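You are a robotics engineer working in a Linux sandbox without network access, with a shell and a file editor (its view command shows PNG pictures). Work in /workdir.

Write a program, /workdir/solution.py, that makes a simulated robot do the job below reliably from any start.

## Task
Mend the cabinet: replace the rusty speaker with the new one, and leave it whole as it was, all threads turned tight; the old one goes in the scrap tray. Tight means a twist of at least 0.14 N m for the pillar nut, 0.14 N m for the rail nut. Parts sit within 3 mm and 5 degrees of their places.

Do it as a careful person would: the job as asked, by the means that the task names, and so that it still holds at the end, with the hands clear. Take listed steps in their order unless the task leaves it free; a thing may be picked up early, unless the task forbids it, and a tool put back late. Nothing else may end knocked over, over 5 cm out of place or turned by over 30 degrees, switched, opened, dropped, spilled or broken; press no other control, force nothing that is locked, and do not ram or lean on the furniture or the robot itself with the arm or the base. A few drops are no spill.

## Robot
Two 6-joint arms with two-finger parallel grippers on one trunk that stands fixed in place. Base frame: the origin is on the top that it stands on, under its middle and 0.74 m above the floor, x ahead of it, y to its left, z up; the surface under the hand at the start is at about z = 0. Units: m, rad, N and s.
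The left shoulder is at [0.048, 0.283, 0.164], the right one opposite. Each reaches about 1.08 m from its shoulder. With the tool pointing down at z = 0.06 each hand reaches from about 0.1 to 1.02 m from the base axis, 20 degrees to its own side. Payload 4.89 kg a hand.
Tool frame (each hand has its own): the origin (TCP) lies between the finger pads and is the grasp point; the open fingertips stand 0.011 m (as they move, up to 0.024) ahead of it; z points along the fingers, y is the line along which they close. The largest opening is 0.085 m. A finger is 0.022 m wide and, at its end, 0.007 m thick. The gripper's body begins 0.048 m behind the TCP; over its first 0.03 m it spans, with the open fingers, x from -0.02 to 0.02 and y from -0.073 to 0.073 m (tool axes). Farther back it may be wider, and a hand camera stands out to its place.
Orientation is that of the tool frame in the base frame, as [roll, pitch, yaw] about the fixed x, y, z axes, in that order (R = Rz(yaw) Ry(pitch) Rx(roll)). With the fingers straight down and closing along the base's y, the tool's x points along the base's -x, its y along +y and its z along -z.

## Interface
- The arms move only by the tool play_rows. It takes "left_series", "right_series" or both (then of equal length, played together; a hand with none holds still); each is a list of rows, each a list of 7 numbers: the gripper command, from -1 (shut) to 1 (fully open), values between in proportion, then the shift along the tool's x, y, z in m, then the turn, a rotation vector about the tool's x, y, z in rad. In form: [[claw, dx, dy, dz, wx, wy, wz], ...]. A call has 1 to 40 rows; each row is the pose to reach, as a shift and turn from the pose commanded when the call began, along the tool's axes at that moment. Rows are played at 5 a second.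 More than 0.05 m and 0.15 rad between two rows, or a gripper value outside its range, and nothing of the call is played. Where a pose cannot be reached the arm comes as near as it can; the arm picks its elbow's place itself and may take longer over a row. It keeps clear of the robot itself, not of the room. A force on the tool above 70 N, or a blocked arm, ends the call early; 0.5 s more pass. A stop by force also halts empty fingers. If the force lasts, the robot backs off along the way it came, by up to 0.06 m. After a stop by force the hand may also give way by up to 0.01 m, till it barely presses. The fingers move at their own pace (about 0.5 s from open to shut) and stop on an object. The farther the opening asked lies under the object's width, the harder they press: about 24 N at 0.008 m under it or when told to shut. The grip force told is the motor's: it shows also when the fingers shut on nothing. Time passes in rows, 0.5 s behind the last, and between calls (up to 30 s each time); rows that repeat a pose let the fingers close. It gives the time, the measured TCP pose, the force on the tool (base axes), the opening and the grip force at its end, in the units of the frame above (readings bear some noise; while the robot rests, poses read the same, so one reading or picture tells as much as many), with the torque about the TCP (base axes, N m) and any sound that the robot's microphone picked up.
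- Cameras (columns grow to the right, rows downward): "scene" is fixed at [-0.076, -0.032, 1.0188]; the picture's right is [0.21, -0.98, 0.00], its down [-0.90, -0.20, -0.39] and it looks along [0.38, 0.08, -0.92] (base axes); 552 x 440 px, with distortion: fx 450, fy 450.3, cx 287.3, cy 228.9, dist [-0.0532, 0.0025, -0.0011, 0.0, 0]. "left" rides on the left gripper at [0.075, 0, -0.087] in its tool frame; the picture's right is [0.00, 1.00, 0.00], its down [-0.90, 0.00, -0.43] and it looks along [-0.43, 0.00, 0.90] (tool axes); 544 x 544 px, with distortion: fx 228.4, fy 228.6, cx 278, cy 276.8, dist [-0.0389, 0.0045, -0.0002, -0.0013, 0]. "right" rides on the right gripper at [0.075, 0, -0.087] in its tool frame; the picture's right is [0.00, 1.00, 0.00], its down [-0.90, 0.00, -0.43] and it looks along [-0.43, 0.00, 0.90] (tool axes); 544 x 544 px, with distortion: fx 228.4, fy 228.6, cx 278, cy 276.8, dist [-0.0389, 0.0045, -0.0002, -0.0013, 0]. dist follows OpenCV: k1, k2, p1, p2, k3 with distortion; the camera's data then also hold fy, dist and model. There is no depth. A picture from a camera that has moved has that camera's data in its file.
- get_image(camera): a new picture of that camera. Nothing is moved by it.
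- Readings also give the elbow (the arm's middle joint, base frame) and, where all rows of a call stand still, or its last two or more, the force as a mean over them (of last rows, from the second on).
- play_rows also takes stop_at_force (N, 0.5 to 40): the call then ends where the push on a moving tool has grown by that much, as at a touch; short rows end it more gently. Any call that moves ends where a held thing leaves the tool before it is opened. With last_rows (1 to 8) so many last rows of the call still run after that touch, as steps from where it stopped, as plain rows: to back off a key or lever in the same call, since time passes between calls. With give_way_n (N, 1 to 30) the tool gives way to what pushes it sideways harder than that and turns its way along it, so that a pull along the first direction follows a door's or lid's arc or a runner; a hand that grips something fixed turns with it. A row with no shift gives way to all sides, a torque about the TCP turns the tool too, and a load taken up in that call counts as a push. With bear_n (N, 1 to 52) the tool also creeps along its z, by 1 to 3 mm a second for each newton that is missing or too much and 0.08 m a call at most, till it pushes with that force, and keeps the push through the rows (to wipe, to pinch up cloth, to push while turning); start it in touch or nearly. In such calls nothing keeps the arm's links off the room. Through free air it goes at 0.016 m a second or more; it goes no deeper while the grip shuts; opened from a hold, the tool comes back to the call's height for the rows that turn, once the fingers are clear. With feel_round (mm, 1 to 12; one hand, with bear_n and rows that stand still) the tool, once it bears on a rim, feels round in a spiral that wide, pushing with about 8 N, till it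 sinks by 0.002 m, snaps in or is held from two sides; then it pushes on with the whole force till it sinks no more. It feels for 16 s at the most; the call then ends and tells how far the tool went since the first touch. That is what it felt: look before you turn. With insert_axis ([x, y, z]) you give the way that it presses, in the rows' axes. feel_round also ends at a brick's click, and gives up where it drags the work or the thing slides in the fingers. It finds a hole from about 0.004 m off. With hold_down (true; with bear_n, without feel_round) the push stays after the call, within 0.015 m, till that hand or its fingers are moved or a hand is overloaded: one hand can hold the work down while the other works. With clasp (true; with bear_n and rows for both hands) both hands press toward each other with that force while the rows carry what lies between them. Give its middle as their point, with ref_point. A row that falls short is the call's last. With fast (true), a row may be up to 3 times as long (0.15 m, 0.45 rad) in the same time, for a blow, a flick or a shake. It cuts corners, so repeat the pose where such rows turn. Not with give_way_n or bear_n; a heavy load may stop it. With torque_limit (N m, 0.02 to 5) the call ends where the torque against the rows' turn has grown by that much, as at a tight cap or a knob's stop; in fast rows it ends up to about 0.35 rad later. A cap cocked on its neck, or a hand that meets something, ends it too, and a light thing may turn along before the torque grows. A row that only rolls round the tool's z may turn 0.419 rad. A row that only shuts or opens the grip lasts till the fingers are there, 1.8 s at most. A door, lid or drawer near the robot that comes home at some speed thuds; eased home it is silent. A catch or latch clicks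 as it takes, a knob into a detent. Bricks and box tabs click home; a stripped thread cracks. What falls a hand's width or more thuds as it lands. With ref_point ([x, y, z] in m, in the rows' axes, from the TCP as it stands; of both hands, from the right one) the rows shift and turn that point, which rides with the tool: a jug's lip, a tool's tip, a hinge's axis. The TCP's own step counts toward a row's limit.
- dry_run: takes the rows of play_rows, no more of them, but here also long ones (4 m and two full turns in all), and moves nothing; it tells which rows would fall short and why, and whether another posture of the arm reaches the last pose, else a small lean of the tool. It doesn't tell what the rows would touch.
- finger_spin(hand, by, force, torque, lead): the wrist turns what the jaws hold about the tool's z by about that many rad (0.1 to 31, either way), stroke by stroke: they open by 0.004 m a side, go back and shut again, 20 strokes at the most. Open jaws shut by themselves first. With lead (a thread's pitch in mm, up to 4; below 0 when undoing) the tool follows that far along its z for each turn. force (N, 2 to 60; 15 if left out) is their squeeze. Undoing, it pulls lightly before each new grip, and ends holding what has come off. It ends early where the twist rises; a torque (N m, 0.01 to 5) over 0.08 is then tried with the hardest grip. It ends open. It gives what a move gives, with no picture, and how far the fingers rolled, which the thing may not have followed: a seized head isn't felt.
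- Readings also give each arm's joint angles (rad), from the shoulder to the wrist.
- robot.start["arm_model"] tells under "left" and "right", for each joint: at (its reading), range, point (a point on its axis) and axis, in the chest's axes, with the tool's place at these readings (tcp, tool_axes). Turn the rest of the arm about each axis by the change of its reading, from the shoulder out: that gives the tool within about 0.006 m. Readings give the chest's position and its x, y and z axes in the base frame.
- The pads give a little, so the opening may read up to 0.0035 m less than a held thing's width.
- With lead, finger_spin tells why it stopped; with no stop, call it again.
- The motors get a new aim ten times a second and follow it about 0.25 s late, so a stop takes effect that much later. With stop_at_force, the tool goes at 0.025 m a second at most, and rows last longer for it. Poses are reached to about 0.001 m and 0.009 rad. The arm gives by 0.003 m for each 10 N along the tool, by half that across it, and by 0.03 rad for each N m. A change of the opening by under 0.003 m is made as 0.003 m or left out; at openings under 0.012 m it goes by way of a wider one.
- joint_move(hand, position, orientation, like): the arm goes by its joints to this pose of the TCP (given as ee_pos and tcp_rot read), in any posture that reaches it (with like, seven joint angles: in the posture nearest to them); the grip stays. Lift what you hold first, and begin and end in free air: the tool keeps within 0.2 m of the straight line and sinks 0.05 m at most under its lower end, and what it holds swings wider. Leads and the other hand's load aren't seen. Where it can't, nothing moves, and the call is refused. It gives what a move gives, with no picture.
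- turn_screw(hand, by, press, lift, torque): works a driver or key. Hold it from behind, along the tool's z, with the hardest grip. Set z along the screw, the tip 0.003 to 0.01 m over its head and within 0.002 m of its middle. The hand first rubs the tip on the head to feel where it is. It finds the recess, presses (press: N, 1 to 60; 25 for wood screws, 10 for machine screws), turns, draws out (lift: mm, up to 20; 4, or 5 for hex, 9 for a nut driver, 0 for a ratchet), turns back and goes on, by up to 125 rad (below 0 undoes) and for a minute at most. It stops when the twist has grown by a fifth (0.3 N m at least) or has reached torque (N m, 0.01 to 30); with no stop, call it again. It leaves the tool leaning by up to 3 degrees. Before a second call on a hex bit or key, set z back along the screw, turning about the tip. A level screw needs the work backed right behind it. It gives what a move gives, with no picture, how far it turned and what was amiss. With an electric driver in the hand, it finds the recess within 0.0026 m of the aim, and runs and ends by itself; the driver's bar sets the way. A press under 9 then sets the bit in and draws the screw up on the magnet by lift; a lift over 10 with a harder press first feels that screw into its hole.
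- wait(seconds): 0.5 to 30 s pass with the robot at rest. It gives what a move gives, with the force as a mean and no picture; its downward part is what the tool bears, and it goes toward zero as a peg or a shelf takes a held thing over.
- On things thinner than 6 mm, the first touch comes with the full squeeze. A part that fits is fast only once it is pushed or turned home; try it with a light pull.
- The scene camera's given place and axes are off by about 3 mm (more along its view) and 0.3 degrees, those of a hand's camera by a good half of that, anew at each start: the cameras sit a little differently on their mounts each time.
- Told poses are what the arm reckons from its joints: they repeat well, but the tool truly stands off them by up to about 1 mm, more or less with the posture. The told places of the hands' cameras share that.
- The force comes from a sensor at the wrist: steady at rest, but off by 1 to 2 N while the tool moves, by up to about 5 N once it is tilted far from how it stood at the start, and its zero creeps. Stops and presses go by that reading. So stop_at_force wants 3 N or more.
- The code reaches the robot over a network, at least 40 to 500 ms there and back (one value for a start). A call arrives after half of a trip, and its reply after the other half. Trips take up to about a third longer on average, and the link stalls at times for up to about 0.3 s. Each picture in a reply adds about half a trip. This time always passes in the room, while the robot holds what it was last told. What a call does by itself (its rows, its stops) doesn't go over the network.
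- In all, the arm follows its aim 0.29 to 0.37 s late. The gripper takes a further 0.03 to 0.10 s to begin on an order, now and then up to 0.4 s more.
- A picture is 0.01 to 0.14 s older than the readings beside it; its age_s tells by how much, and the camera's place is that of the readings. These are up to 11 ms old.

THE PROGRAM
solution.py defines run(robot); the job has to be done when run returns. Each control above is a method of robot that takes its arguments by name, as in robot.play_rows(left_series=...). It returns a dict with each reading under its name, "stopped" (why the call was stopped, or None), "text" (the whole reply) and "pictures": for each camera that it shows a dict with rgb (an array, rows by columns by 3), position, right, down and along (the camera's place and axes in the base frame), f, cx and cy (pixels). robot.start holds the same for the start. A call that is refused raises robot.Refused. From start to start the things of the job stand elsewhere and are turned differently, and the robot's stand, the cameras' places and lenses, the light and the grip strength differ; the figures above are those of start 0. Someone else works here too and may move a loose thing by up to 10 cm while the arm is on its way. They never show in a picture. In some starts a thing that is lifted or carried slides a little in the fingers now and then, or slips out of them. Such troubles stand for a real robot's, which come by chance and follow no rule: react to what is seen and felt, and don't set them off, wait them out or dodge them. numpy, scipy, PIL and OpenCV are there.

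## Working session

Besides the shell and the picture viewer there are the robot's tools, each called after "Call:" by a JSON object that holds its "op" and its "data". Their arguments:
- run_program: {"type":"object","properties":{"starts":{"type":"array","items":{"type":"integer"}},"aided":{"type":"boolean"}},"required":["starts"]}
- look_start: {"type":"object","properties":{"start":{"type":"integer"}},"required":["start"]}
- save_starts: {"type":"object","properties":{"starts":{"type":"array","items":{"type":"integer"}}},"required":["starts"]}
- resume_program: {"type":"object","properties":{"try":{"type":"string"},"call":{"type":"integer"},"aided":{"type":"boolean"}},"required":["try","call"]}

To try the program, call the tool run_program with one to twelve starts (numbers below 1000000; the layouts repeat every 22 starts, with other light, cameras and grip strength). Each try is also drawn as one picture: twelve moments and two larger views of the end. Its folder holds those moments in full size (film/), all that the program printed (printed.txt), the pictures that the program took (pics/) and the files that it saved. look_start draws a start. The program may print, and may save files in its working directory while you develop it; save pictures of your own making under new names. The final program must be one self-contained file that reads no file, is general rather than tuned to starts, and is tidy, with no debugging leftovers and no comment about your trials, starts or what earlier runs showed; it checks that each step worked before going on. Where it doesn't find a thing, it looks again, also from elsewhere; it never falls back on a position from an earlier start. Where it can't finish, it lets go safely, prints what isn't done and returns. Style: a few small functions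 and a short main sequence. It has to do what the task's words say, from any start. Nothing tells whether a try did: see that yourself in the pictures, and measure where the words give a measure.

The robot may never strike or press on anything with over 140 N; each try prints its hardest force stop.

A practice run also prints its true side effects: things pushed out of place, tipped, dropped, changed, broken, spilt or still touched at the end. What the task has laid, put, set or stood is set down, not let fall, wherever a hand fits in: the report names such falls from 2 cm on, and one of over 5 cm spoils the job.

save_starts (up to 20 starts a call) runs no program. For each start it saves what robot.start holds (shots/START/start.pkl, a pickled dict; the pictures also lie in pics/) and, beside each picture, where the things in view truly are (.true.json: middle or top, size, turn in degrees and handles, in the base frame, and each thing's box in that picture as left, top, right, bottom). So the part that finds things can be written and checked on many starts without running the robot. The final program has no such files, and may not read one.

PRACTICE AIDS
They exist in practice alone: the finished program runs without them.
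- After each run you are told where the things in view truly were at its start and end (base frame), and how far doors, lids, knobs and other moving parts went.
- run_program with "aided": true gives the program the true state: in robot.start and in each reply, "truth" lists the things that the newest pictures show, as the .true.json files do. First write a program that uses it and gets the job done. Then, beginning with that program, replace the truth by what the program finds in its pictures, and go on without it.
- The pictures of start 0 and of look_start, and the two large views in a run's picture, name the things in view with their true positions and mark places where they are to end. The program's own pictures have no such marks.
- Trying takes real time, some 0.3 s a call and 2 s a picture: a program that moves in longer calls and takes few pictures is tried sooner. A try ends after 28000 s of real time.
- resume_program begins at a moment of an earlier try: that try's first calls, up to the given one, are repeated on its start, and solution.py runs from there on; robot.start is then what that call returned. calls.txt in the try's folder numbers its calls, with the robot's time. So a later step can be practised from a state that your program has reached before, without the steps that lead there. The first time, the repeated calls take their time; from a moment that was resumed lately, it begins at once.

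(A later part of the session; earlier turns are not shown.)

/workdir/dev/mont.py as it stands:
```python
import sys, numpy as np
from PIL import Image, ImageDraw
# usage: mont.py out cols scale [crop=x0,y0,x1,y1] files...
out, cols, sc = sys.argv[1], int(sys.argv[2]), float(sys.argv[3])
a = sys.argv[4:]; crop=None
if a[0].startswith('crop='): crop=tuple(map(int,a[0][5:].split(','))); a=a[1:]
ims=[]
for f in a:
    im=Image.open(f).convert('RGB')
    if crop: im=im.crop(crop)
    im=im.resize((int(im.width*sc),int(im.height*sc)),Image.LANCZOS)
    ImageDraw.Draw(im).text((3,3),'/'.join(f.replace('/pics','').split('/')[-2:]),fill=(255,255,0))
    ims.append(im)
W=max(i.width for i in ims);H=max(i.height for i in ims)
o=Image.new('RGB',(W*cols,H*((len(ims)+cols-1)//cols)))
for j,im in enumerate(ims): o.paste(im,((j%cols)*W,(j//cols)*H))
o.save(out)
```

```bash
cd /workdir; cat > dev/sh.sh <<'EOF'
sed -e 's/ aim \[[^]]*\]//; s/, /,/g; s/None//; s/stopped in row \([0-9]*\) (right hand): the \([a-z]*\) .*/STOP\1 \2/; s/ room \[\([^]]*\)\]/ r[\1]/' "$@"
EOF
sh dev/sh.sh runs/006_start3/log.txt | grep -v -E "^ grip|true rail nut|^ open|^undo (11|17|23|29)" | tail -n +13| cut -c1-190; echo; sh dev/sh.sh runs/006_start1/log.txt | grep -v -E "^ grip|true rail nut|^undo (5|11|17|23|29)" | tail -n +12| cut -c1-190; grep -m1 "probe" runs/006_start3/log.txt | cut -c170-
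```

```text
undo 35.4 t 149.6 at [0.1788,0.0943,0.1294] yaw 4.03 F [-0.36,1.33,-5.42] T [-0.09,-0.17,0.04] w 0.0235 g 39.3 r[5.934,0.0]  
undo 41.2 t 158.1 at [0.1785,0.0943,0.1326] yaw 3.98 F [-0.02,-0.64,-0.55] T [0.11,0.02,0.0] w 0.0232 g 36.8 r[5.934,-0.175]  
over t 164.9 at [0.241,-0.3598,0.1565] yaw 1.2 F [-0.4,-0.6,-0.1] T [0.08,-0.05,0.01] w 0.0232 g 36.3 r[0.175,-1.396]  
touch t 167.6 at [0.2408,-0.3592,0.1524] yaw 1.2 F [-0.1,-0.6,0.0] T [0.08,-0.01,0.01] w 0.0232 g 36.5 r[0.175,0.0]  
rail t 177.4 at [0.2197,-0.0281,0.1064] yaw 1.89 F [-1.37,-0.7,1.05] T [0.2,0.04,0.08] w 0.0519 g 41.7 r[4.014,-1.92]  
lift t 179.6 at [0.2197,-0.0282,0.1257] yaw 1.89 F [-1.12,-0.85,-1.27] T [0.0,0.09,0.04] w 0.0519 g 41.9 r[4.014,-1.92]  
   true back rail [([0.219,-0.029,0.109],-72.0,0)]
over t 186.2 at [0.4013,-0.4994,0.0324] yaw 0.0 F [0.47,-0.73,-1.49] T [0.08,-0.03,0.02] w 0.0519 g 42.1 r[3.665,-2.443]  
touch t 188.4 at [0.4018,-0.4992,0.0222] yaw -0.0 F [-0.1,-0.5,-0.6] T [0.09,-0.16,0.01] w 0.0519 g 42.0 r[3.665,-2.443] STOP8 force
   true back rail [([0.401,-0.499,0.006],180.0,0)]
nut [0.272,-0.0557,0.081] 1.9667
down t 199.5 at [0.2725,-0.0553,0.0928] yaw 1.89 F [0.01,-0.34,-0.39] T [0.05,-0.05,0.01] w 0.0319 g 0.0 r[4.189,-1.745]  
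undo 5.8 t 207.1 at [0.2718,-0.0556,0.0934] yaw 3.58 F [0.52,0.43,-5.69] T [0.04,-0.04,0.02] w 0.0235 g 38.5 r[5.76,-0.175]  
undo 35.2 t 248.8 at [0.2723,-0.0553,0.0975] yaw 3.68 F [0.35,0.85,-5.78] T [0.07,0.0,0.03] w 0.0241 g 38.9 r[5.934,0.0]  
undo 41.0 t 257.2 at [0.2723,-0.0555,0.1001] yaw 3.63 F [-0.15,-0.36,-0.25] T [0.06,-0.01,0.01] w 0.022 g 35.3 r[5.934,0.0]  
   true pillar nut [([0.165,-0.002,0.05],-72.0,0),([0.245,0.024,0.05],-72.0,0),([0.192,-0.082,0.05],-72.0,0),([0.272,-0.056,0.057],117.0,0)]
probe 0.0000 t 263.7 at [0.2722,-0.0559,0.0978] yaw 1.88 F [-0.3,-0.8,0.1] T [-0.04,0.0,0.0] w 0.022 g 35.7 r[4.189,-1.745] STOP7 force
probe 0.0005 t 267.8 at [0.2718,-0.0554,0.1038] yaw 1.88 F [-1.1,0.0,-0.8] T [0.0,0.1,0.01] w 0.022 g 35.3 r[4.189,-1.745] STOP4 force
probe 0.0010 t 272.0 at [0.2725,-0.056,0.1035] yaw 1.88 F [-1.4,-0.7,-1.0] T [0.05,0.1,0.01] w 0.022 g 35.4 r[4.189,-1.745] STOP5 force
probe 0.0015 t 276.0 at [0.2737,-0.0552,0.1053] yaw 1.88 F [-0.7,-0.7,0.3] T [0.08,-0.02,0.02] w 0.022 g 35.4 r[4.189,-1.745] STOP4 force
probe 0.0020 t 280.1 at [0.2732,-0.0549,0.1034] yaw 1.88 F [-2.2,-1.2,-0.6] T [-0.03,0.21,0.01] w 0.022 g 35.6 r[4.189,-1.745] STOP4 force
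probe 0.0030 t 284.1 at [0.2752,-0.0552,0.1054] yaw 1.88 F [-0.3,0.0,0.3] T [0.0,-0.03,0.02] w 0.022 g 35.8 r[4.189,-1.745] STOP4 force
seat t 287.9 at [0.2724,-0.056,0.098] yaw 1.88 F [-0.2,-1.0,0.7] T [0.08,0.01,0.02] w 0.022 g 35.3 r[4.189,-1.745] STOP7 force
up 5.8 t 296.8 at [0.2724,-0.0552,0.0979] yaw -2.25 F [0.37,-0.3,0.2] T [0.02,-0.01,-0.01] w 0.0223 g 33.3 r[0.0,-5.934]  
up 11.7 t 306.4 at [0.2724,-0.0555,0.0966] yaw -2.2 F [-0.1,-0.42,0.03] T [0.06,-0.03,0.0] w 0.0241 g 39.3 r[0.0,-5.934]  
up 17.5 t 316.1 at [0.2724,-0.0553,0.0959] yaw -2.15 F [-0.3,-0.32,-0.17] T [0.09,-0.07,0.0] w 0.022 g 35.9 r[0.175,-5.934]  
up 23.5 t 325.7 at [0.2724,-0.0553,0.095] yaw -2.28 F [-0.22,-0.86,0.02] T [0.11,-0.08,-0.01] w 0.0241 g 39.5 r[0.0,-5.934]  
up 29.3 t 335.4 at [0.2725,-0.0555,0.0943] yaw -2.23 F [-0.19,-0.89,0.07] T [0.1,-0.07,-0.01] w 0.022 g 35.4 r[0.0,-5.934]  
up 35.2 t 345.1 at [0.2724,-0.0555,0.0931] yaw -2.18 F [1.53,-3.94,0.21] T [0.11,-0.03,0.04] w 0.0241 g 38.9 r[0.0,-5.934]  
up 38.2 t 353.6 at [0.2722,-0.056,0.0934] yaw 0.73 F [0.3,-1.3,0.0] T [0.07,0.0,-0.13] w 0.022 g 35.6 r[2.967,-2.967] STOP10 torque
 rest t 354.8 at [0.2722,-0.056,0.0934] yaw 0.73 F [-0.02,-1.19,-0.02] T [0.06,0.03,0.03] w 0.022 g 35.3 r[2.967,-2.967]  
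tight 0.20 t 356.1 at [0.2722,-0.056,0.0934] yaw 0.64 F [-0.4,-0.3,0.2] T [0.05,0.0,-0.13] w 0.022 g 35.2 r[2.967,-3.142] STOP3 torque
   true pillar nut [([0.166,-0.002,0.05],-72.0,0),([0.245,0.024,0.05],-72.0,0),([0.192,-0.082,0.05],-72.0,0),([0.272,-0.056,0.05],-8.0,0)]
 rest t 359.9 at [0.2722,-0.056,0.0934] yaw 0.64 F [-0.37,-0.84,0.6] T [0.07,0.01,0.02] w 0.022 g 33.8 r[2.967,-3.142]  
tight 0.30 t 361.9 at [0.2722,-0.056,0.0934] yaw 0.49 F [0.0,-0.6,0.3] T [0.1,0.02,-0.15] w 0.022 g 33.3 r[2.793,-3.142] STOP4 torque
   true pillar nut [([0.166,-0.003,0.05],-72.0,0),([0.245,0.024,0.05],-72.0,0),([0.192,-0.082,0.05],-72.0,0),([0.272,-0.056,0.05],-16.0,0)]
 rest t 366.3 at [0.2721,-0.056,0.0934] yaw 0.49 F [-0.6,-0.52,0.34] T [0.09,-0.05,0.02] w 0.022 g 41.1 r[2.793,-3.142]  
tight 0.45 t 369.6 at [0.2722,-0.056,0.0934] yaw 0.24 F [-0.2,-1.0,1.3] T [0.11,0.03,-0.17] w 0.0223 g 41.7 r[2.443,-3.491] STOP6 torque
   true pillar nut [([0.166,-0.003,0.05],-72.0,0),([0.245,0.024,0.05],-72.0,0),([0.192,-0.082,0.05],-72.0,0),([0.272,-0.056,0.05],-30.0,0)]
 rest t 373.5 at [0.2721,-0.0562,0.0935] yaw 0.24 F [-0.43,-1.47,0.91] T [-0.16,-0.02,0.13] w 0.022 g 33.9 r[2.443,-3.491]  
tight 0.70 t 381.3 at [0.2718,-0.0559,0.0932] yaw -0.96 F [0.2,-0.1,0.0] T [0.0,-0.05,0.38] w 0.0232 g 37.3 r[1.396,-4.712]  
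   true pillar nut [([0.166,-0.003,0.05],-72.0,0),([0.245,0.024,0.05],-72.0,0),([0.192,-0.082,0.05],-72.0,0),([0.272,-0.056,0.05],-44.0,0)]

undo 41.0 t 177.4 at [0.209,0.1008,0.1332] yaw 3.97 F [0.3,-0.17,-0.09] T [0.0,0.06,-0.03] w 0.0232 g 30.1 r[5.934,0.0]  
over t 187.2 at [0.241,-0.3591,0.1528] yaw 1.2 F [0.2,-0.1,0.5] T [0.0,0.02,0.02] w 0.0232 g 29.6 r[0.175,-1.396]  
touch t 191.0 at [0.2408,-0.3592,0.1516] yaw 1.2 F [0.3,0.0,0.4] T [0.0,0.03,0.02] w 0.0232 g 30.7 r[0.175,0.0]  
rail t 207.7 at [0.2031,-0.0483,0.1063] yaw 1.53 F [-0.55,-0.15,0.8] T [0.01,-0.12,0.02] w 0.0519 g 34.7 r[3.665,-2.269]  
lift t 210.8 at [0.2032,-0.0483,0.1259] yaw 1.53 F [0.07,0.0,-1.34] T [-0.03,-0.01,-0.03] w 0.0519 g 34.8 r[3.665,-2.269]  
   true back rail [([0.204,-0.028,0.11],-92.0,0)]
over t 219.4 at [0.3996,-0.4995,0.0292] yaw -0.0 F [0.52,-0.21,-1.12] T [-0.04,-0.01,0.01] w 0.0519 g 34.7 r[3.665,-2.443]  
touch t 222.3 at [0.4,-0.5005,0.0225] yaw -0.0 F [0.0,-0.3,1.1] T [0.03,-0.13,0.01] w 0.0519 g 35.0 r[3.665,-2.443] STOP6 force
   true back rail [([0.42,-0.501,0.006],180.0,0)]
nut [0.244,-0.0717,0.081] 1.6609
down t 238.5 at [0.2443,-0.0721,0.0934] yaw 1.53 F [0.55,0.26,0.48] T [0.0,0.08,0.0] w 0.0323 g 0.0 r[3.84,-2.269]  
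undo 6.0 t 246.4 at [0.244,-0.0718,0.0939] yaw 3.75 F [0.76,0.39,-5.1] T [0.0,-0.02,-0.02] w 0.0232 g 30.8 r[5.934,0.0]  
undo 35.2 t 291.0 at [0.2441,-0.0718,0.0981] yaw 3.67 F [0.63,0.4,-5.4] T [0.11,0.0,-0.01] w 0.022 g 30.4 r[5.934,0.0]  
undo 41.0 t 300.0 at [0.2444,-0.0716,0.1007] yaw 3.62 F [-0.06,-0.33,-0.02] T [0.02,0.03,0.0] w 0.0239 g 32.4 r[5.934,-0.175]  
   true pillar nut [([0.164,0.016,0.05],-93.0,0),([0.248,0.012,0.05],-92.0,0),([0.16,-0.068,0.05],-92.0,0),([0.245,-0.072,0.057],95.0,0)]
over t 311.5 at [0.3195,-0.2803,0.0829] yaw 1.2 F [0.56,0.21,-0.31] T [-0.04,-0.05,-0.01] w 0.0239 g 32.9 r[4.189,-1.745]  
touch t 314.4 at [0.3201,-0.2801,0.075] yaw 1.2 F [-0.4,0.4,1.0] T [-0.06,-0.09,0.0] w 0.0239 g 32.7 r[4.189,-1.745] STOP7 force
   true pillar nut [([0.164,0.016,0.05],-93.0,0),([0.248,0.012,0.05],-92.0,0),([0.16,-0.068,0.05],-92.0,0),([0.32,-0.281,0.031],-44.0,0)]
nut [0.16,-0.0683,0.081] 1.7429
down t 326.2 at [0.16,-0.0677,0.093] yaw 1.53 F [-0.16,0.52,0.68] T [-0.01,-0.06,0.01] w 0.0321 g 0.1 r[3.665,-2.443]  
undo 6.0 t 333.9 at [0.1603,-0.068,0.0936] yaw 3.92 F [0.69,1.46,-5.9] T [-0.01,0.02,0.01] w 0.0239 g 33.8 r[5.934,0.0]  
undo 35.2 t 378.4 at [0.1605,-0.068,0.098] yaw 3.85 F [4.18,1.55,-5.33] T [0.0,-0.03,-0.02] w 0.0232 g 30.9 r[5.934,0.0]  
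undo 41.0 t 387.4 at [0.1599,-0.0683,0.1006] yaw 3.8 F [0.01,0.09,-0.12] T [-0.04,0.0,-0.01] w 0.0237 g 31.2 r[5.934,-0.175]  
   true pillar nut [([0.164,0.016,0.05],-92.0,0),([0.248,0.012,0.05],-92.0,0),([0.16,-0.068,0.057],94.0,0),([0.32,-0.281,0.031],-44.0,0)]
over t 399.3 at [0.3203,-0.3603,0.0827] yaw 1.2 F [1.14,0.0,-0.37] T [-0.09,0.05,0.02] w 0.0237 g 31.6 r[4.538,-1.571]  
touch t 402.4 at [0.3202,-0.36,0.0744] yaw 1.2 F [-0.1,0.3,1.2] T [-0.02,0.01,0.01] w 0.0237 g 31.6 r[4.538,-1.571] STOP7 force
   true pillar nut [([0.164,0.016,0.05],-92.0,0),([0.248,0.012,0.05],-92.0,0),([0.32,-0.36,0.031],-55.0,0),([0.32,-0.281,0.031],-44.0,0)]
nut [0.1638,0.0154,0.081] 1.6982
down t 416.5 at [0.1636,0.0159,0.0929] yaw 1.53 F [0.08,0.32,0.46] T [-0.03,0.02,0.03] w 0.0323 g 0.0 r[3.491,-2.443]  
undo 35.4 t 469.4 at [0.164,0.0157,0.0975] yaw 4.02 F [-0.04,1.4,-4.82] T [-0.03,-0.02,0.0] w 0.022 g 29.7 r[5.934,0.0]  
undo 41.2 t 478.3 at [0.164,0.0158,0.1007] yaw 3.97 F [0.07,0.12,0.01] T [-0.01,-0.03,-0.02] w 0.0239 g 32.7 r[5.934,0.0]  
   true pillar nut [([0.164,0.015,0.057],114.0,0),([0.248,0.012,0.05],-92.0,0),([0.32,-0.36,0.031],-55.0,0),([0.32,-0.281,0.031],-44.0,0)]
over t 490.7 at [0.3901,-0.281,0.0842] yaw 1.2 F [0.84,0.16,-0.25] T [-0.03,0.01,0.03] w 0.0239 g 33.3 r[4.189,-1.745]  
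touch t 494.0 at [0.3907,-0.2802,0.0742] yaw 1.2 F [-0.2,0.7,1.0] T [-0.09,-0.03,-0.01] w 0.0239 g 33.4 r[4.189,-1.745] STOP8 force
   true pillar nut [([0.391,-0.28,0.031],-45.0,0),([0.248,0.012,0.05],-92.0,0),([0.32,-0.36,0.031],-55.0,0),([0.32,-0.281,0.031],-44.0,0)]
nut [0.2471,0.0114,0.081] 1.7761
down t 505.8 at [0.2477,0.0116,0.0936] yaw 1.53 F [0.27,0.61,0.73] T [-0.07,-0.01,-0.01] w 0.0321 g 0.0 r[3.665,-2.269]  
undo 35.2 t 557.9 at [0.247,0.0116,0.0986] yaw 3.85 F [0.89,1.19,-5.62] T [-0.07,-0.05,-0.03] w 0.0237 g 33.1 r[5.934,0.0]  
undo 41.0 t 566.9 at [0.2474,0.0116,0.1014] yaw 3.8 F [0.05,1.27,-0.83] T [0.01,0.05,0.01] w 0.0232 g 30.0 r[5.934,0.0]  
   true pillar nut [([0.391,-0.28,0.031],-45.0,0),([0.248,0.012,0.057],91.0,1),([0.32,-0.36,0.031],-55.0,0),([0.32,-0.281,0.031],-44.0,0)]
over t 579.2 at [0.3895,-0.3603,0.0823] yaw 1.2 F [0.62,-0.02,-0.03] T [-0.02,-0.05,0.02] w 0.0232 g 30.2 r[4.363,-1.571]  
touch t 582.0 at [0.3902,-0.3601,0.0752] yaw 1.2 F [0.4,-0.1,1.3] T [0.05,0.0,0.01] w 0.0232 g 30.0 r[4.363,-1.571] STOP6 force
   true pillar nut [([0.391,-0.28,0.031],-45.0,0),([0.39,-0.36,0.031],-58.0,0),([0.32,-0.36,0.031],-55.0,0),([0.32,-0.281,0.031],-44.0,0)]
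spk t 595.8 at [0.2044,-0.0278,0.073] yaw 1.53 F [0.3,0.1,0.3] T [-0.03,0.01,0.02] w 0.0756 g 0.1 r[3.665,-2.269]  
spk t 597.8 at [0.2041,-0.0281,0.0729] yaw 1.53 F [-0.11,-0.21,1.6] T [-0.07,0.03,0.02] w 0.056 g 35.0 r[3.665,-2.269]  
lift t 601.2 at [0.2044,-0.0278,0.093] yaw 1.53 F [0.04,0.6,-4.1] T [-0.09,-0.01,0.0] w 0.056 g 35.1 r[3.665,-2.269]  
over t 608.8 at [0.2439,0.2498,0.0696] yaw 1.57 F [0.57,0.78,-3.84] T [-0.04,0.09,0.03] w 0.056 g 34.7 r[3.491,-2.443]  
touch t 611.5 at [0.244,0.2501,0.0646] yaw 1.57 F [0.4,-0.2,-2.4] T [0.06,0.04,-0.01] w 0.056 g 34.9 r[3.491,-2.443] STOP6 force
real 1164.1651
ped in row 7 (right hand): the force on the tool changed by as much as was asked; the commanded pose now lies on the row's line, as far along as the tool got 
```

```bash
cd /workdir; P=runs/006_start1/pics; F=($(ls $P/*_right.png)); echo ${#F[@]}; python3 dev/mont.py tmp/a.png 10 0.3 ${F[@]}
```

```text
56
```

View /workdir/tmp/a.png

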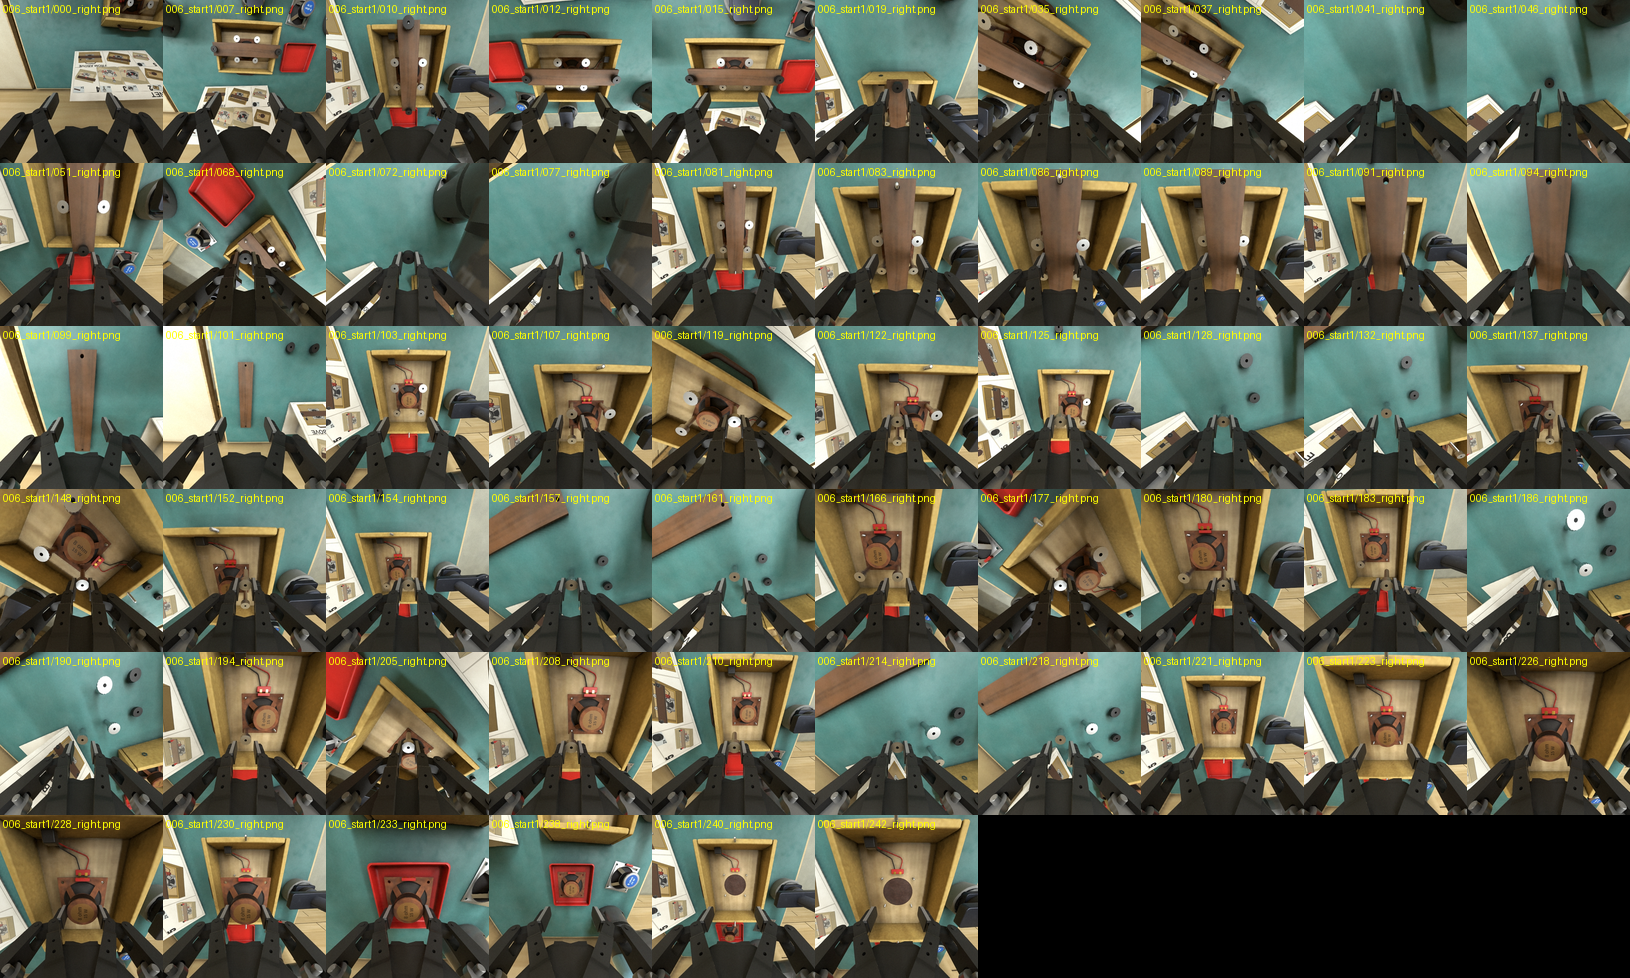

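```bash
cd /workdir; P=runs/006_start1/pics; python3 dev/mont.py tmp/a.png 4 2.6 crop=205,210,360,365 $P/{037,041,122,128,152,132,208,046}_right.png;  python3 dev/mont.py tmp/b.png 4 1.25 crop=110,0,450,420 $P/{081,089,099,223,228,233,242,103}_right.png
```

```text
(no output)
```

View /workdir/tmp/a.png

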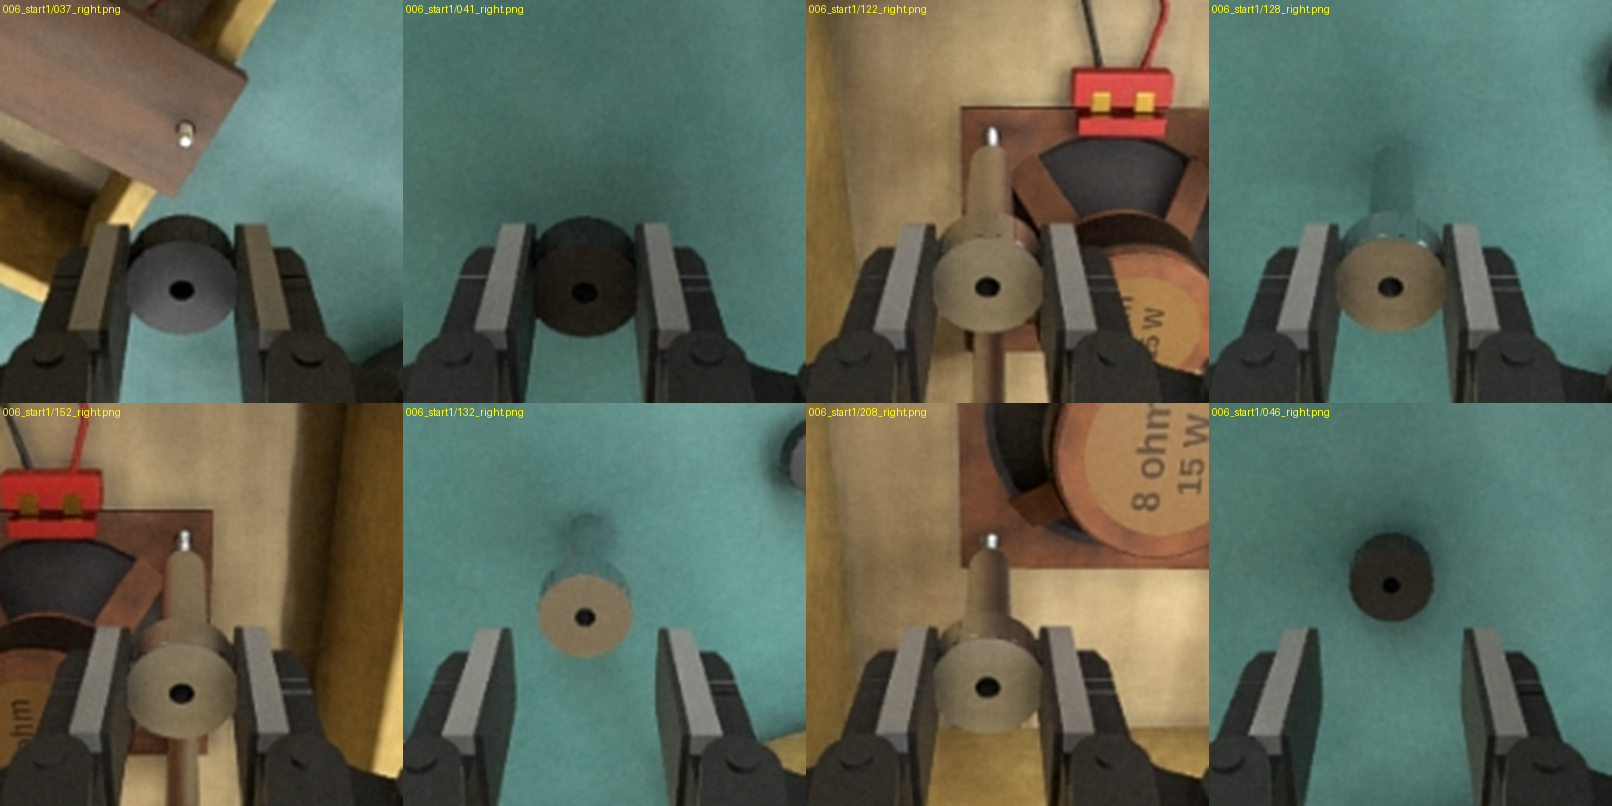

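View /workdir/tmp/b.png

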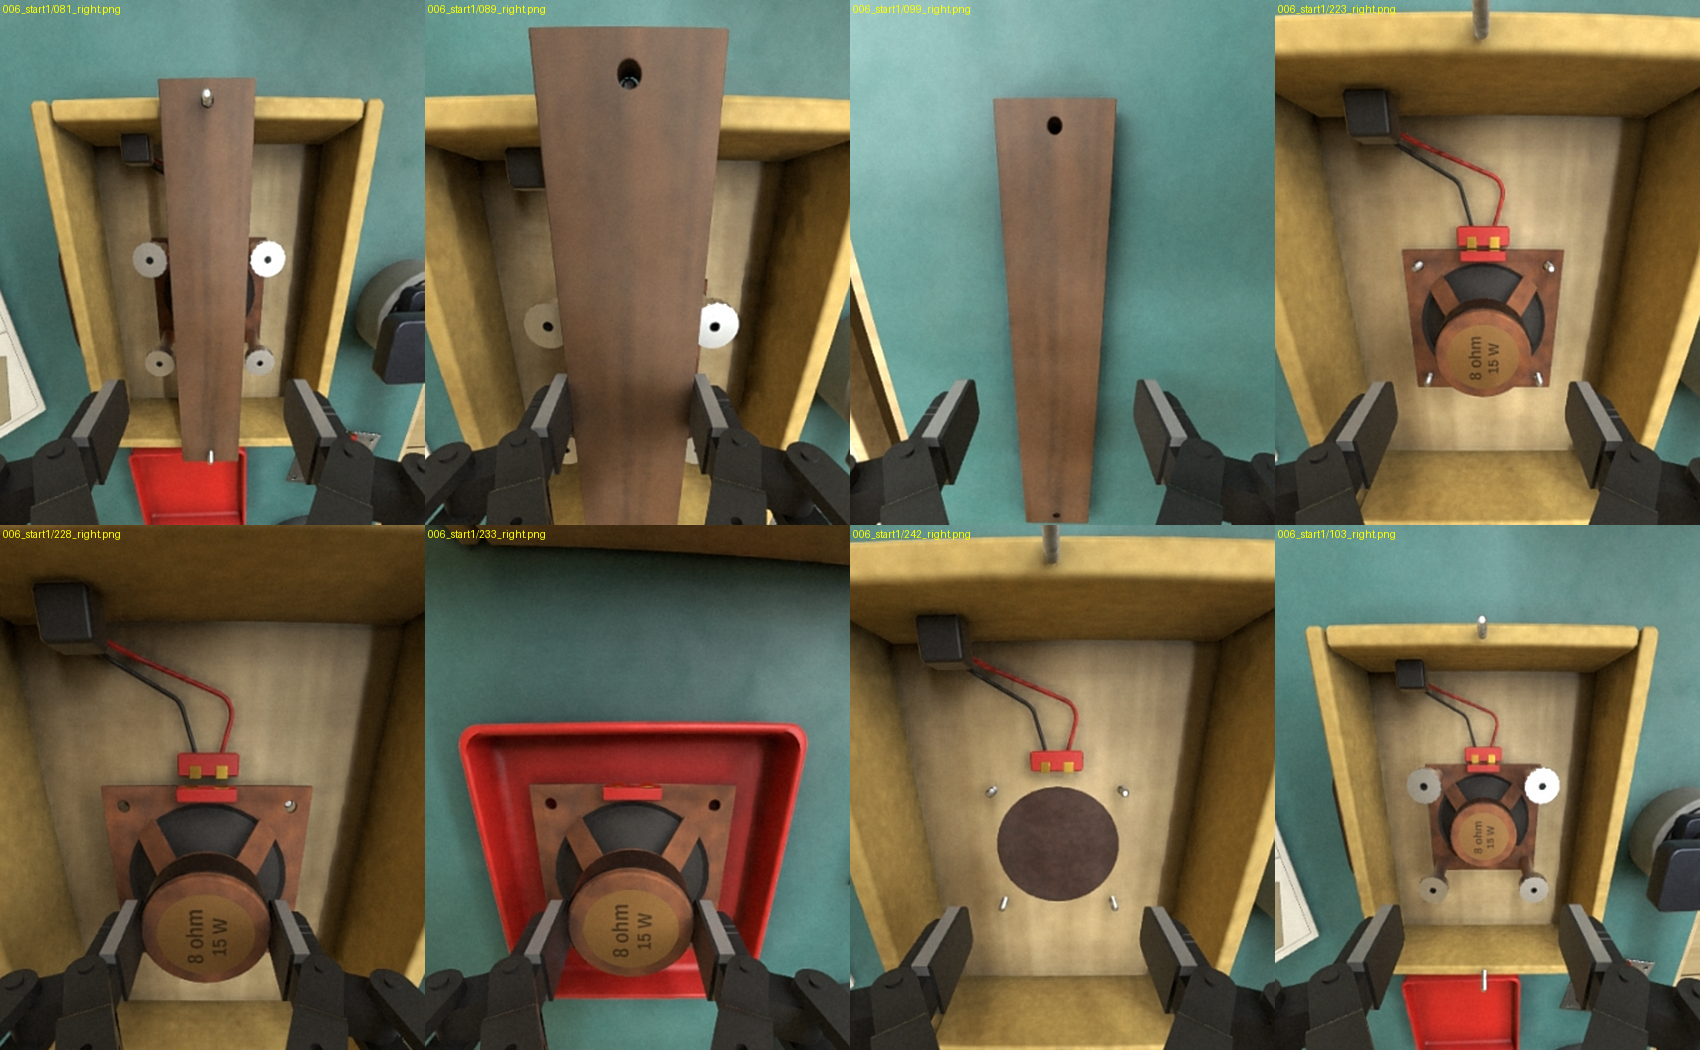

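```bash
cd /workdir; ls; ls dev runs; cat dev/core.py
```

```text
dev
pics
runs
shots
solution.py
start0
tmp
dev:
base.py
core.py
e1.py
e2.py
e3.py
e4.py
geo.py
mont.py
sh.sh
v1.py
v2.py

runs:
003_start0
004_start0
005_start10
005_start11
005_start13
005_start14
005_start18
005_start2
005_start20
005_start21
005_start3
005_start5
005_start7
005_start9
006_start0
006_start1
006_start2
006_start3
import numpy as np, cv2, time, os
from scipy.spatial.transform import Rotation as Rot
from scipy.optimize import least_squares
LOG=open('log.txt','w')
def log(*a):
    LOG.write(' '.join(str(np.round(x,4).tolist()) if isinstance(x,(np.ndarray,float)) else str(x) for x in a)+'\n'); LOG.flush()
TILT=np.arcsin(0.4297)
CAM_AXES=np.array([[0,1,0],[-np.cos(TILT),0,-np.sin(TILT)],[-np.sin(TILT),0,np.cos(TILT)]]).T
CAM_AT=np.array([0.075,0,-0.0878])
def down(yaw, lean=0.0):
    return Rot.from_euler('ZY',[yaw,-lean]).as_matrix() @ np.diag([-1., 1., -1.])
def claw(w): return float(np.clip(w/0.0425-1,-1,1))
def tip(w): return 0.011+np.sqrt(0.0571**2-(w/2-0.0055)**2)-0.0435
class View:
    def __init__(s,pic,mount):
        s.rgb=pic['rgb'].astype(np.float32); s.gray=s.rgb.mean(2); s.pic=pic
        s.R0=Rot.from_matrix(np.array([pic['right'],pic['down'],pic['along']]).T).as_matrix(); s.p0=np.array(pic['position'])
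        s.tool_R=s.R0@CAM_AXES.T; s.tool_p=s.p0-s.tool_R@CAM_AT
        s.set(mount)
    def set(s,m):
        s.p=s.p0+s.R0@m[:3]; s.R=s.R0@Rot.from_rotvec(m[3:]).as_matrix(); return s
    def project(s,P):
        Q=(np.asarray(P,float)-s.p)@s.R; c=s.pic
        x,y=Q[...,0]/Q[...,2],Q[...,1]/Q[...,2]; k1,k2,p1,p2,k3=c['dist']; r=x*x+y*y; g=1+k1*r+k2*r*r
        return np.stack([c['f']*(x*g+2*p1*x*y+p2*(r+2*x*x))+c['cx'],c['fy']*(y*g+p1*(r+2*y*y)+2*p2*x*y)+c['cy']],-1)
    def patch(s,p,half,res):
        a=np.arange(-half,half+res/2,res); A,B=np.meshgrid(a,a)
        uv=s.project(np.stack([p[0]+A,p[1]+B,A*0+p[2]],-1)).astype(np.float32)
        return cv2.remap(s.gray,uv[...,0],uv[...,1],cv2.INTER_LINEAR,borderMode=cv2.BORDER_REPLICATE),A,B
def hole(c,p,reach=0.006):
    res=0.0004
    g,A,B=c.patch(p,reach+0.01,res)
    a=np.arange(-22,23)*res; r=np.hypot(*np.meshgrid(a,a)); 
    L=np.log(g+8); core=(r<0.002).astype(np.float32); ring=((r>0.004)&(r<0.008)).astype(np.float32)
    m=cv2.filter2D(L,-1,ring/ring.sum()); sd=np.sqrt(np.maximum(cv2.filter2D(L*L,-1,ring/ring.sum())-m*m,0))
    sc=m-cv2.filter2D(L,-1,core/core.sum())-2*sd; sc[np.hypot(A,B)>reach]=-9
    k=np.unravel_index(sc.argmax(),sc.shape); q=np.array([p[0]+A[k],p[1]+B[k],p[2]])
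    for _ in range(4):
        g,A,B=c.patch(q,0.007,0.0002); r=np.hypot(A,B); m=(r>0.0045)&(r<0.007)
        co=np.linalg.lstsq(np.stack([A[m],B[m],1+0*A[m]],1),g[m],rcond=None)[0]; d=1-g/(co[0]*A+co[1]*B+co[2])
        w=np.clip(d/np.percentile(d[r<0.002],70),0.15,0.8)-0.15; w*=r<0.0042
        q=q+[(w*A).sum()/(w.sum()+1e-9),(w*B).sum()/(w.sum()+1e-9),0]
    return q,float(sc.max())
class Hand:
    def __init__(s, robot, side):
        s.robot, s.side, s.mount = robot, side, np.zeros(6)
        s.take(robot.start); s.sync(); s.lean=0.; s.asked=0.085 if s.width>0.08 else (s.width if robot.start[side+'_gripper_force']<5 else s.width-0.009)
        s.yaw=(1 if side=='right' else -1)*s.q[0]-s.q[6]*(1 if side=='right' else -1)
    def take(s, r):
        s.r = r; g=lambda k: r[s.side+'_'+k]
        s.at=np.array(g('ee_pos')); s.width=g('width'); s.force=np.array(r.get(s.side+'_mean force',g('wrist_force'))); s.q=np.array(g('joint angles')); s.torque=np.array(g('ft_torque'))
        s.room=r.get(s.side+" joints allow a turn about the tool's z of")
        return r
    def sync(s):
        s.p, s.R = s.at.copy(), Rot.from_euler('xyz', s.r[s.side+'_tcp_rot']).as_matrix()
    def play(s, rows, **kw):
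        r=s.take(s.robot.play_rows(**{s.side+'_series': [[float(v) for v in x] for x in rows]}, **kw))
        if r['stopped'] or 'bear_n' in kw or 'give_way_n' in kw: s.sync()
        else: s.p=s.p+s.R@np.array(rows[-1][1:4]); s.R=s.R@Rot.from_rotvec(rows[-1][4:]).as_matrix()
        h=np.arctan2(-s.R[0,1],s.R[1,1]); g=(s.q[0]-s.q[6])*(1 if s.side=='right' else -1); s.yaw=h+2*np.pi*np.round((g-h)/(2*np.pi))
        return r
    def go(s, p, yaw=None, width=None, step=0.048, hold=0, **kw):
        p=np.array(p,float); yaw=s.yaw if yaw is None else yaw
        if width is not None: s.asked=width
        n=max(1,int(np.ceil(max(np.linalg.norm(p-s.p)/step,abs(yaw-s.yaw)/0.14))))
        way=[(s.p+(p-s.p)*k/n, down(s.yaw+(yaw-s.yaw)*k/n)) for k in range(1,n+1)]; way+=way[-1:]*hold
        while way:
            r=s.play([[claw(s.asked),*(s.R.T@(a-s.p)),*Rot.from_matrix(s.R.T@b).as_rotvec()] for a,b in way[:40]],**kw); way=way[40:]
            if r['stopped']: break
        return r
    def roll(s,by):
        n=int(np.ceil(abs(by)/0.41))
        if n: return s.play([[claw(s.asked),0,0,0,0,0,by*k/n] for k in range(1,n+1)])
    def grip(s,w,n=1):
        s.asked=w; return s.play([[claw(w),0,0,0,0,0,0]]*n)
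    def look(s,sync=True):
        r=s.robot.get_image(camera=s.side); s.truth=r.get('truth'); v=View(r['pictures'][s.side],s.mount)
        if sync: s.p,s.R=v.tool_p,v.tool_R
        return v
    def note(s,tag):
        log(tag,'t',s.r['t'],'at',s.at,'aim',s.p,'yaw',round(s.yaw,2),'F',s.force,'T',s.torque,'w',s.width,'g',s.r[s.side+'_gripper_force'],'room',s.room,s.r['stopped'],[l for l in s.r['text'].split('\n') if not l.startswith(('left','right','chest','t:','head','stopped'))] or '')
def truth(r, name):
    return [t for t in r if t['name']==name and 'centre' in t]
def tr(h,name): log('   true',name,[(t['centre'],t['yaw'],t['tilt']) for t in truth(h.truth,name)])
def calibrate(h,views,nuts):
    obs=[]
    for v in views:
        for i,p in enumerate(nuts):
            q,e=hole(v,p)
            if e>0.3: obs.append((v,i,v.project(q)))
    def f(x):
        N=x[6:].reshape(-1,3)
        return np.concatenate([v.set(x[:6]).project(N[i])-uv for v,i,uv in obs]+[x[:3]*50,x[3:6]*33,(N[:,2]-nuts[:,2])*330])
    s=least_squares(f,np.r_[np.zeros(6),np.ravel(nuts)],x_scale=1e-3,loss='soft_l1',f_scale=0.2)
    h.mount=s.x[:6]; log('cal',h.mount*1e3,len(obs),float(np.sqrt(np.mean(s.fun[:2*len(obs)]**2))))
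    return s.x[6:].reshape(-1,3)
def begin(robot):
    L,h=Hand(robot,'left'),Hand(robot,'right'); T=robot.start['truth']
    L.go([0.40,0.15,0.55]); L.go([0.15,0.10,0.66],-0.7); L.go([-0.02,0.14,0.68],-1.4)
    c=truth(T,'back rail')[0]; yaw=np.radians(c['yaw']); c=np.array(c['centre'])
    nuts=np.array([[*x['centre'][:2],0.081] for x in truth(T,'pillar nut')])
    h.go([h.p[0]-0.02,h.p[1],0.36]); h.go([0.28,-0.03,0.32],0); views=[h.look()]
    h.go([c[0],c[1],0.2],yaw+np.pi); views.append(h.look())
    h.roll(-1.57); views.append(h.look()); h.roll(3.14); views.append(h.look())
    N=calibrate(h,views,nuts); c=N.mean(0); d=N[2]+N[3]-N[0]-N[1]
    return h,c[:2],np.arctan2(d[1],d[0])
def on(c,yaw,x,y,z): return np.array([c[0]+x*np.cos(yaw)-y*np.sin(yaw),c[1]+x*np.sin(yaw)+y*np.cos(yaw),z])
OPEN,SHUT=0.032,0.013
def rolls(w,a,b,dz=0):
    n=int(np.ceil(abs(b-a)/0.41)); return [[claw(w),0,0,dz,0,0,a+(b-a)*k/n] for k in range(1,n+1)]
def row(w,dz,a): return [[claw(w),0,0,dz,0,0,a]]
def take_nut(h,p,yaw,depth=0.012):
    h.go([p[0],p[1],max(h.p[2],0.16)],yaw,width=OPEN); h.go([p[0],p[1],p[2]+0.04]); v=h.look(); q,e=hole(v,p); log('nut',q,e)
    h.go([q[0],q[1],p[2]+tip(0.022)-depth],step=0.02,hold=2); h.note('down'); return q
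def undo(h,pull=0.002):
    f0=h.force.copy(); tot=0; dz=0
    for k in range(12):
        a,b=h.room[0]-0.05,h.room[1]+0.05
        rows=row(OPEN,dz,0)+rolls(OPEN,0,a,dz)+row(OPEN,dz,a)+row(SHUT,dz,a)+rolls(SHUT,a,b,dz)+row(SHUT,dz-0.0008-pull,b)*3
        h.asked=SHUT; h.play(rows); tot+=a-b; dz=pull; h.note('undo %.1f'%tot)
        if h.force[2]-f0[2]>-2.5: return tot
def do_up(h,limit=0.15,n=12):
    tot=0
    for k in range(n):
        a,b=h.room[0]-0.05,h.room[1]+0.05
        h.asked=SHUT; h.play(row(OPEN,0,0)+rolls(OPEN,0,b)+row(OPEN,0,b)+row(SHUT,0,b)+row(SHUT,0.0008,b)*3); h.note(' grip'); y=h.yaw
        r=h.play(rolls(SHUT,0,a-b)+row(SHUT,0,a-b)*2,torque_limit=limit); tot+=y-h.yaw; h.note('up %.1f'%tot)
        if r['stopped']: return tot
def probe(h,z0,depth):
    p=h.p.copy()
    for d in (0,0.0005,0.001,0.0015,0.002,0.003):
        h.go([p[0]+d,p[1],z0+0.012]); h.go([p[0]+d,p[1],z0+0.003]); h.go([p[0]+d,p[1],z0-depth],step=0.002,hold=2,stop_at_force=4); h.note('probe %.4f'%d); h.go([p[0]+d,p[1],z0+0.012]); h.look()
    h.go([p[0],p[1],z0+0.003]);h.go([p[0],p[1],z0-depth],step=0.002,hold=2,stop_at_force=4); h.note('seat')
def torque_test(h):
    for lim in (0.2,0.3,0.45,0.7):
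        if h.room[0]<1.5: h.grip(OPEN); h.roll(-2.5); h.grip(SHUT,2); h.note('regrip')
        h.play(row(SHUT,0,0)*3); h.note(' rest')
        h.play([[claw(SHUT),0,0,0,0,0,0.05*k] for k in range(1,25)],torque_limit=lim); h.note('tight %.2f'%lim); h.look(False); tr(h,'rail nut'); tr(h,'pillar nut')
        h.grip(OPEN,2); h.note(' open'); h.grip(SHUT,2)
def set_down(h,p,z,yaw=None,high=0.2):
    h.go([h.p[0],h.p[1],high]); h.look(); h.go([p[0],p[1],high],yaw); h.go([p[0],p[1],z+0.008],hold=2); h.note('over'); h.look()
    h.go([p[0],p[1],z-0.008],step=0.002,stop_at_force=3); h.note('touch')
```

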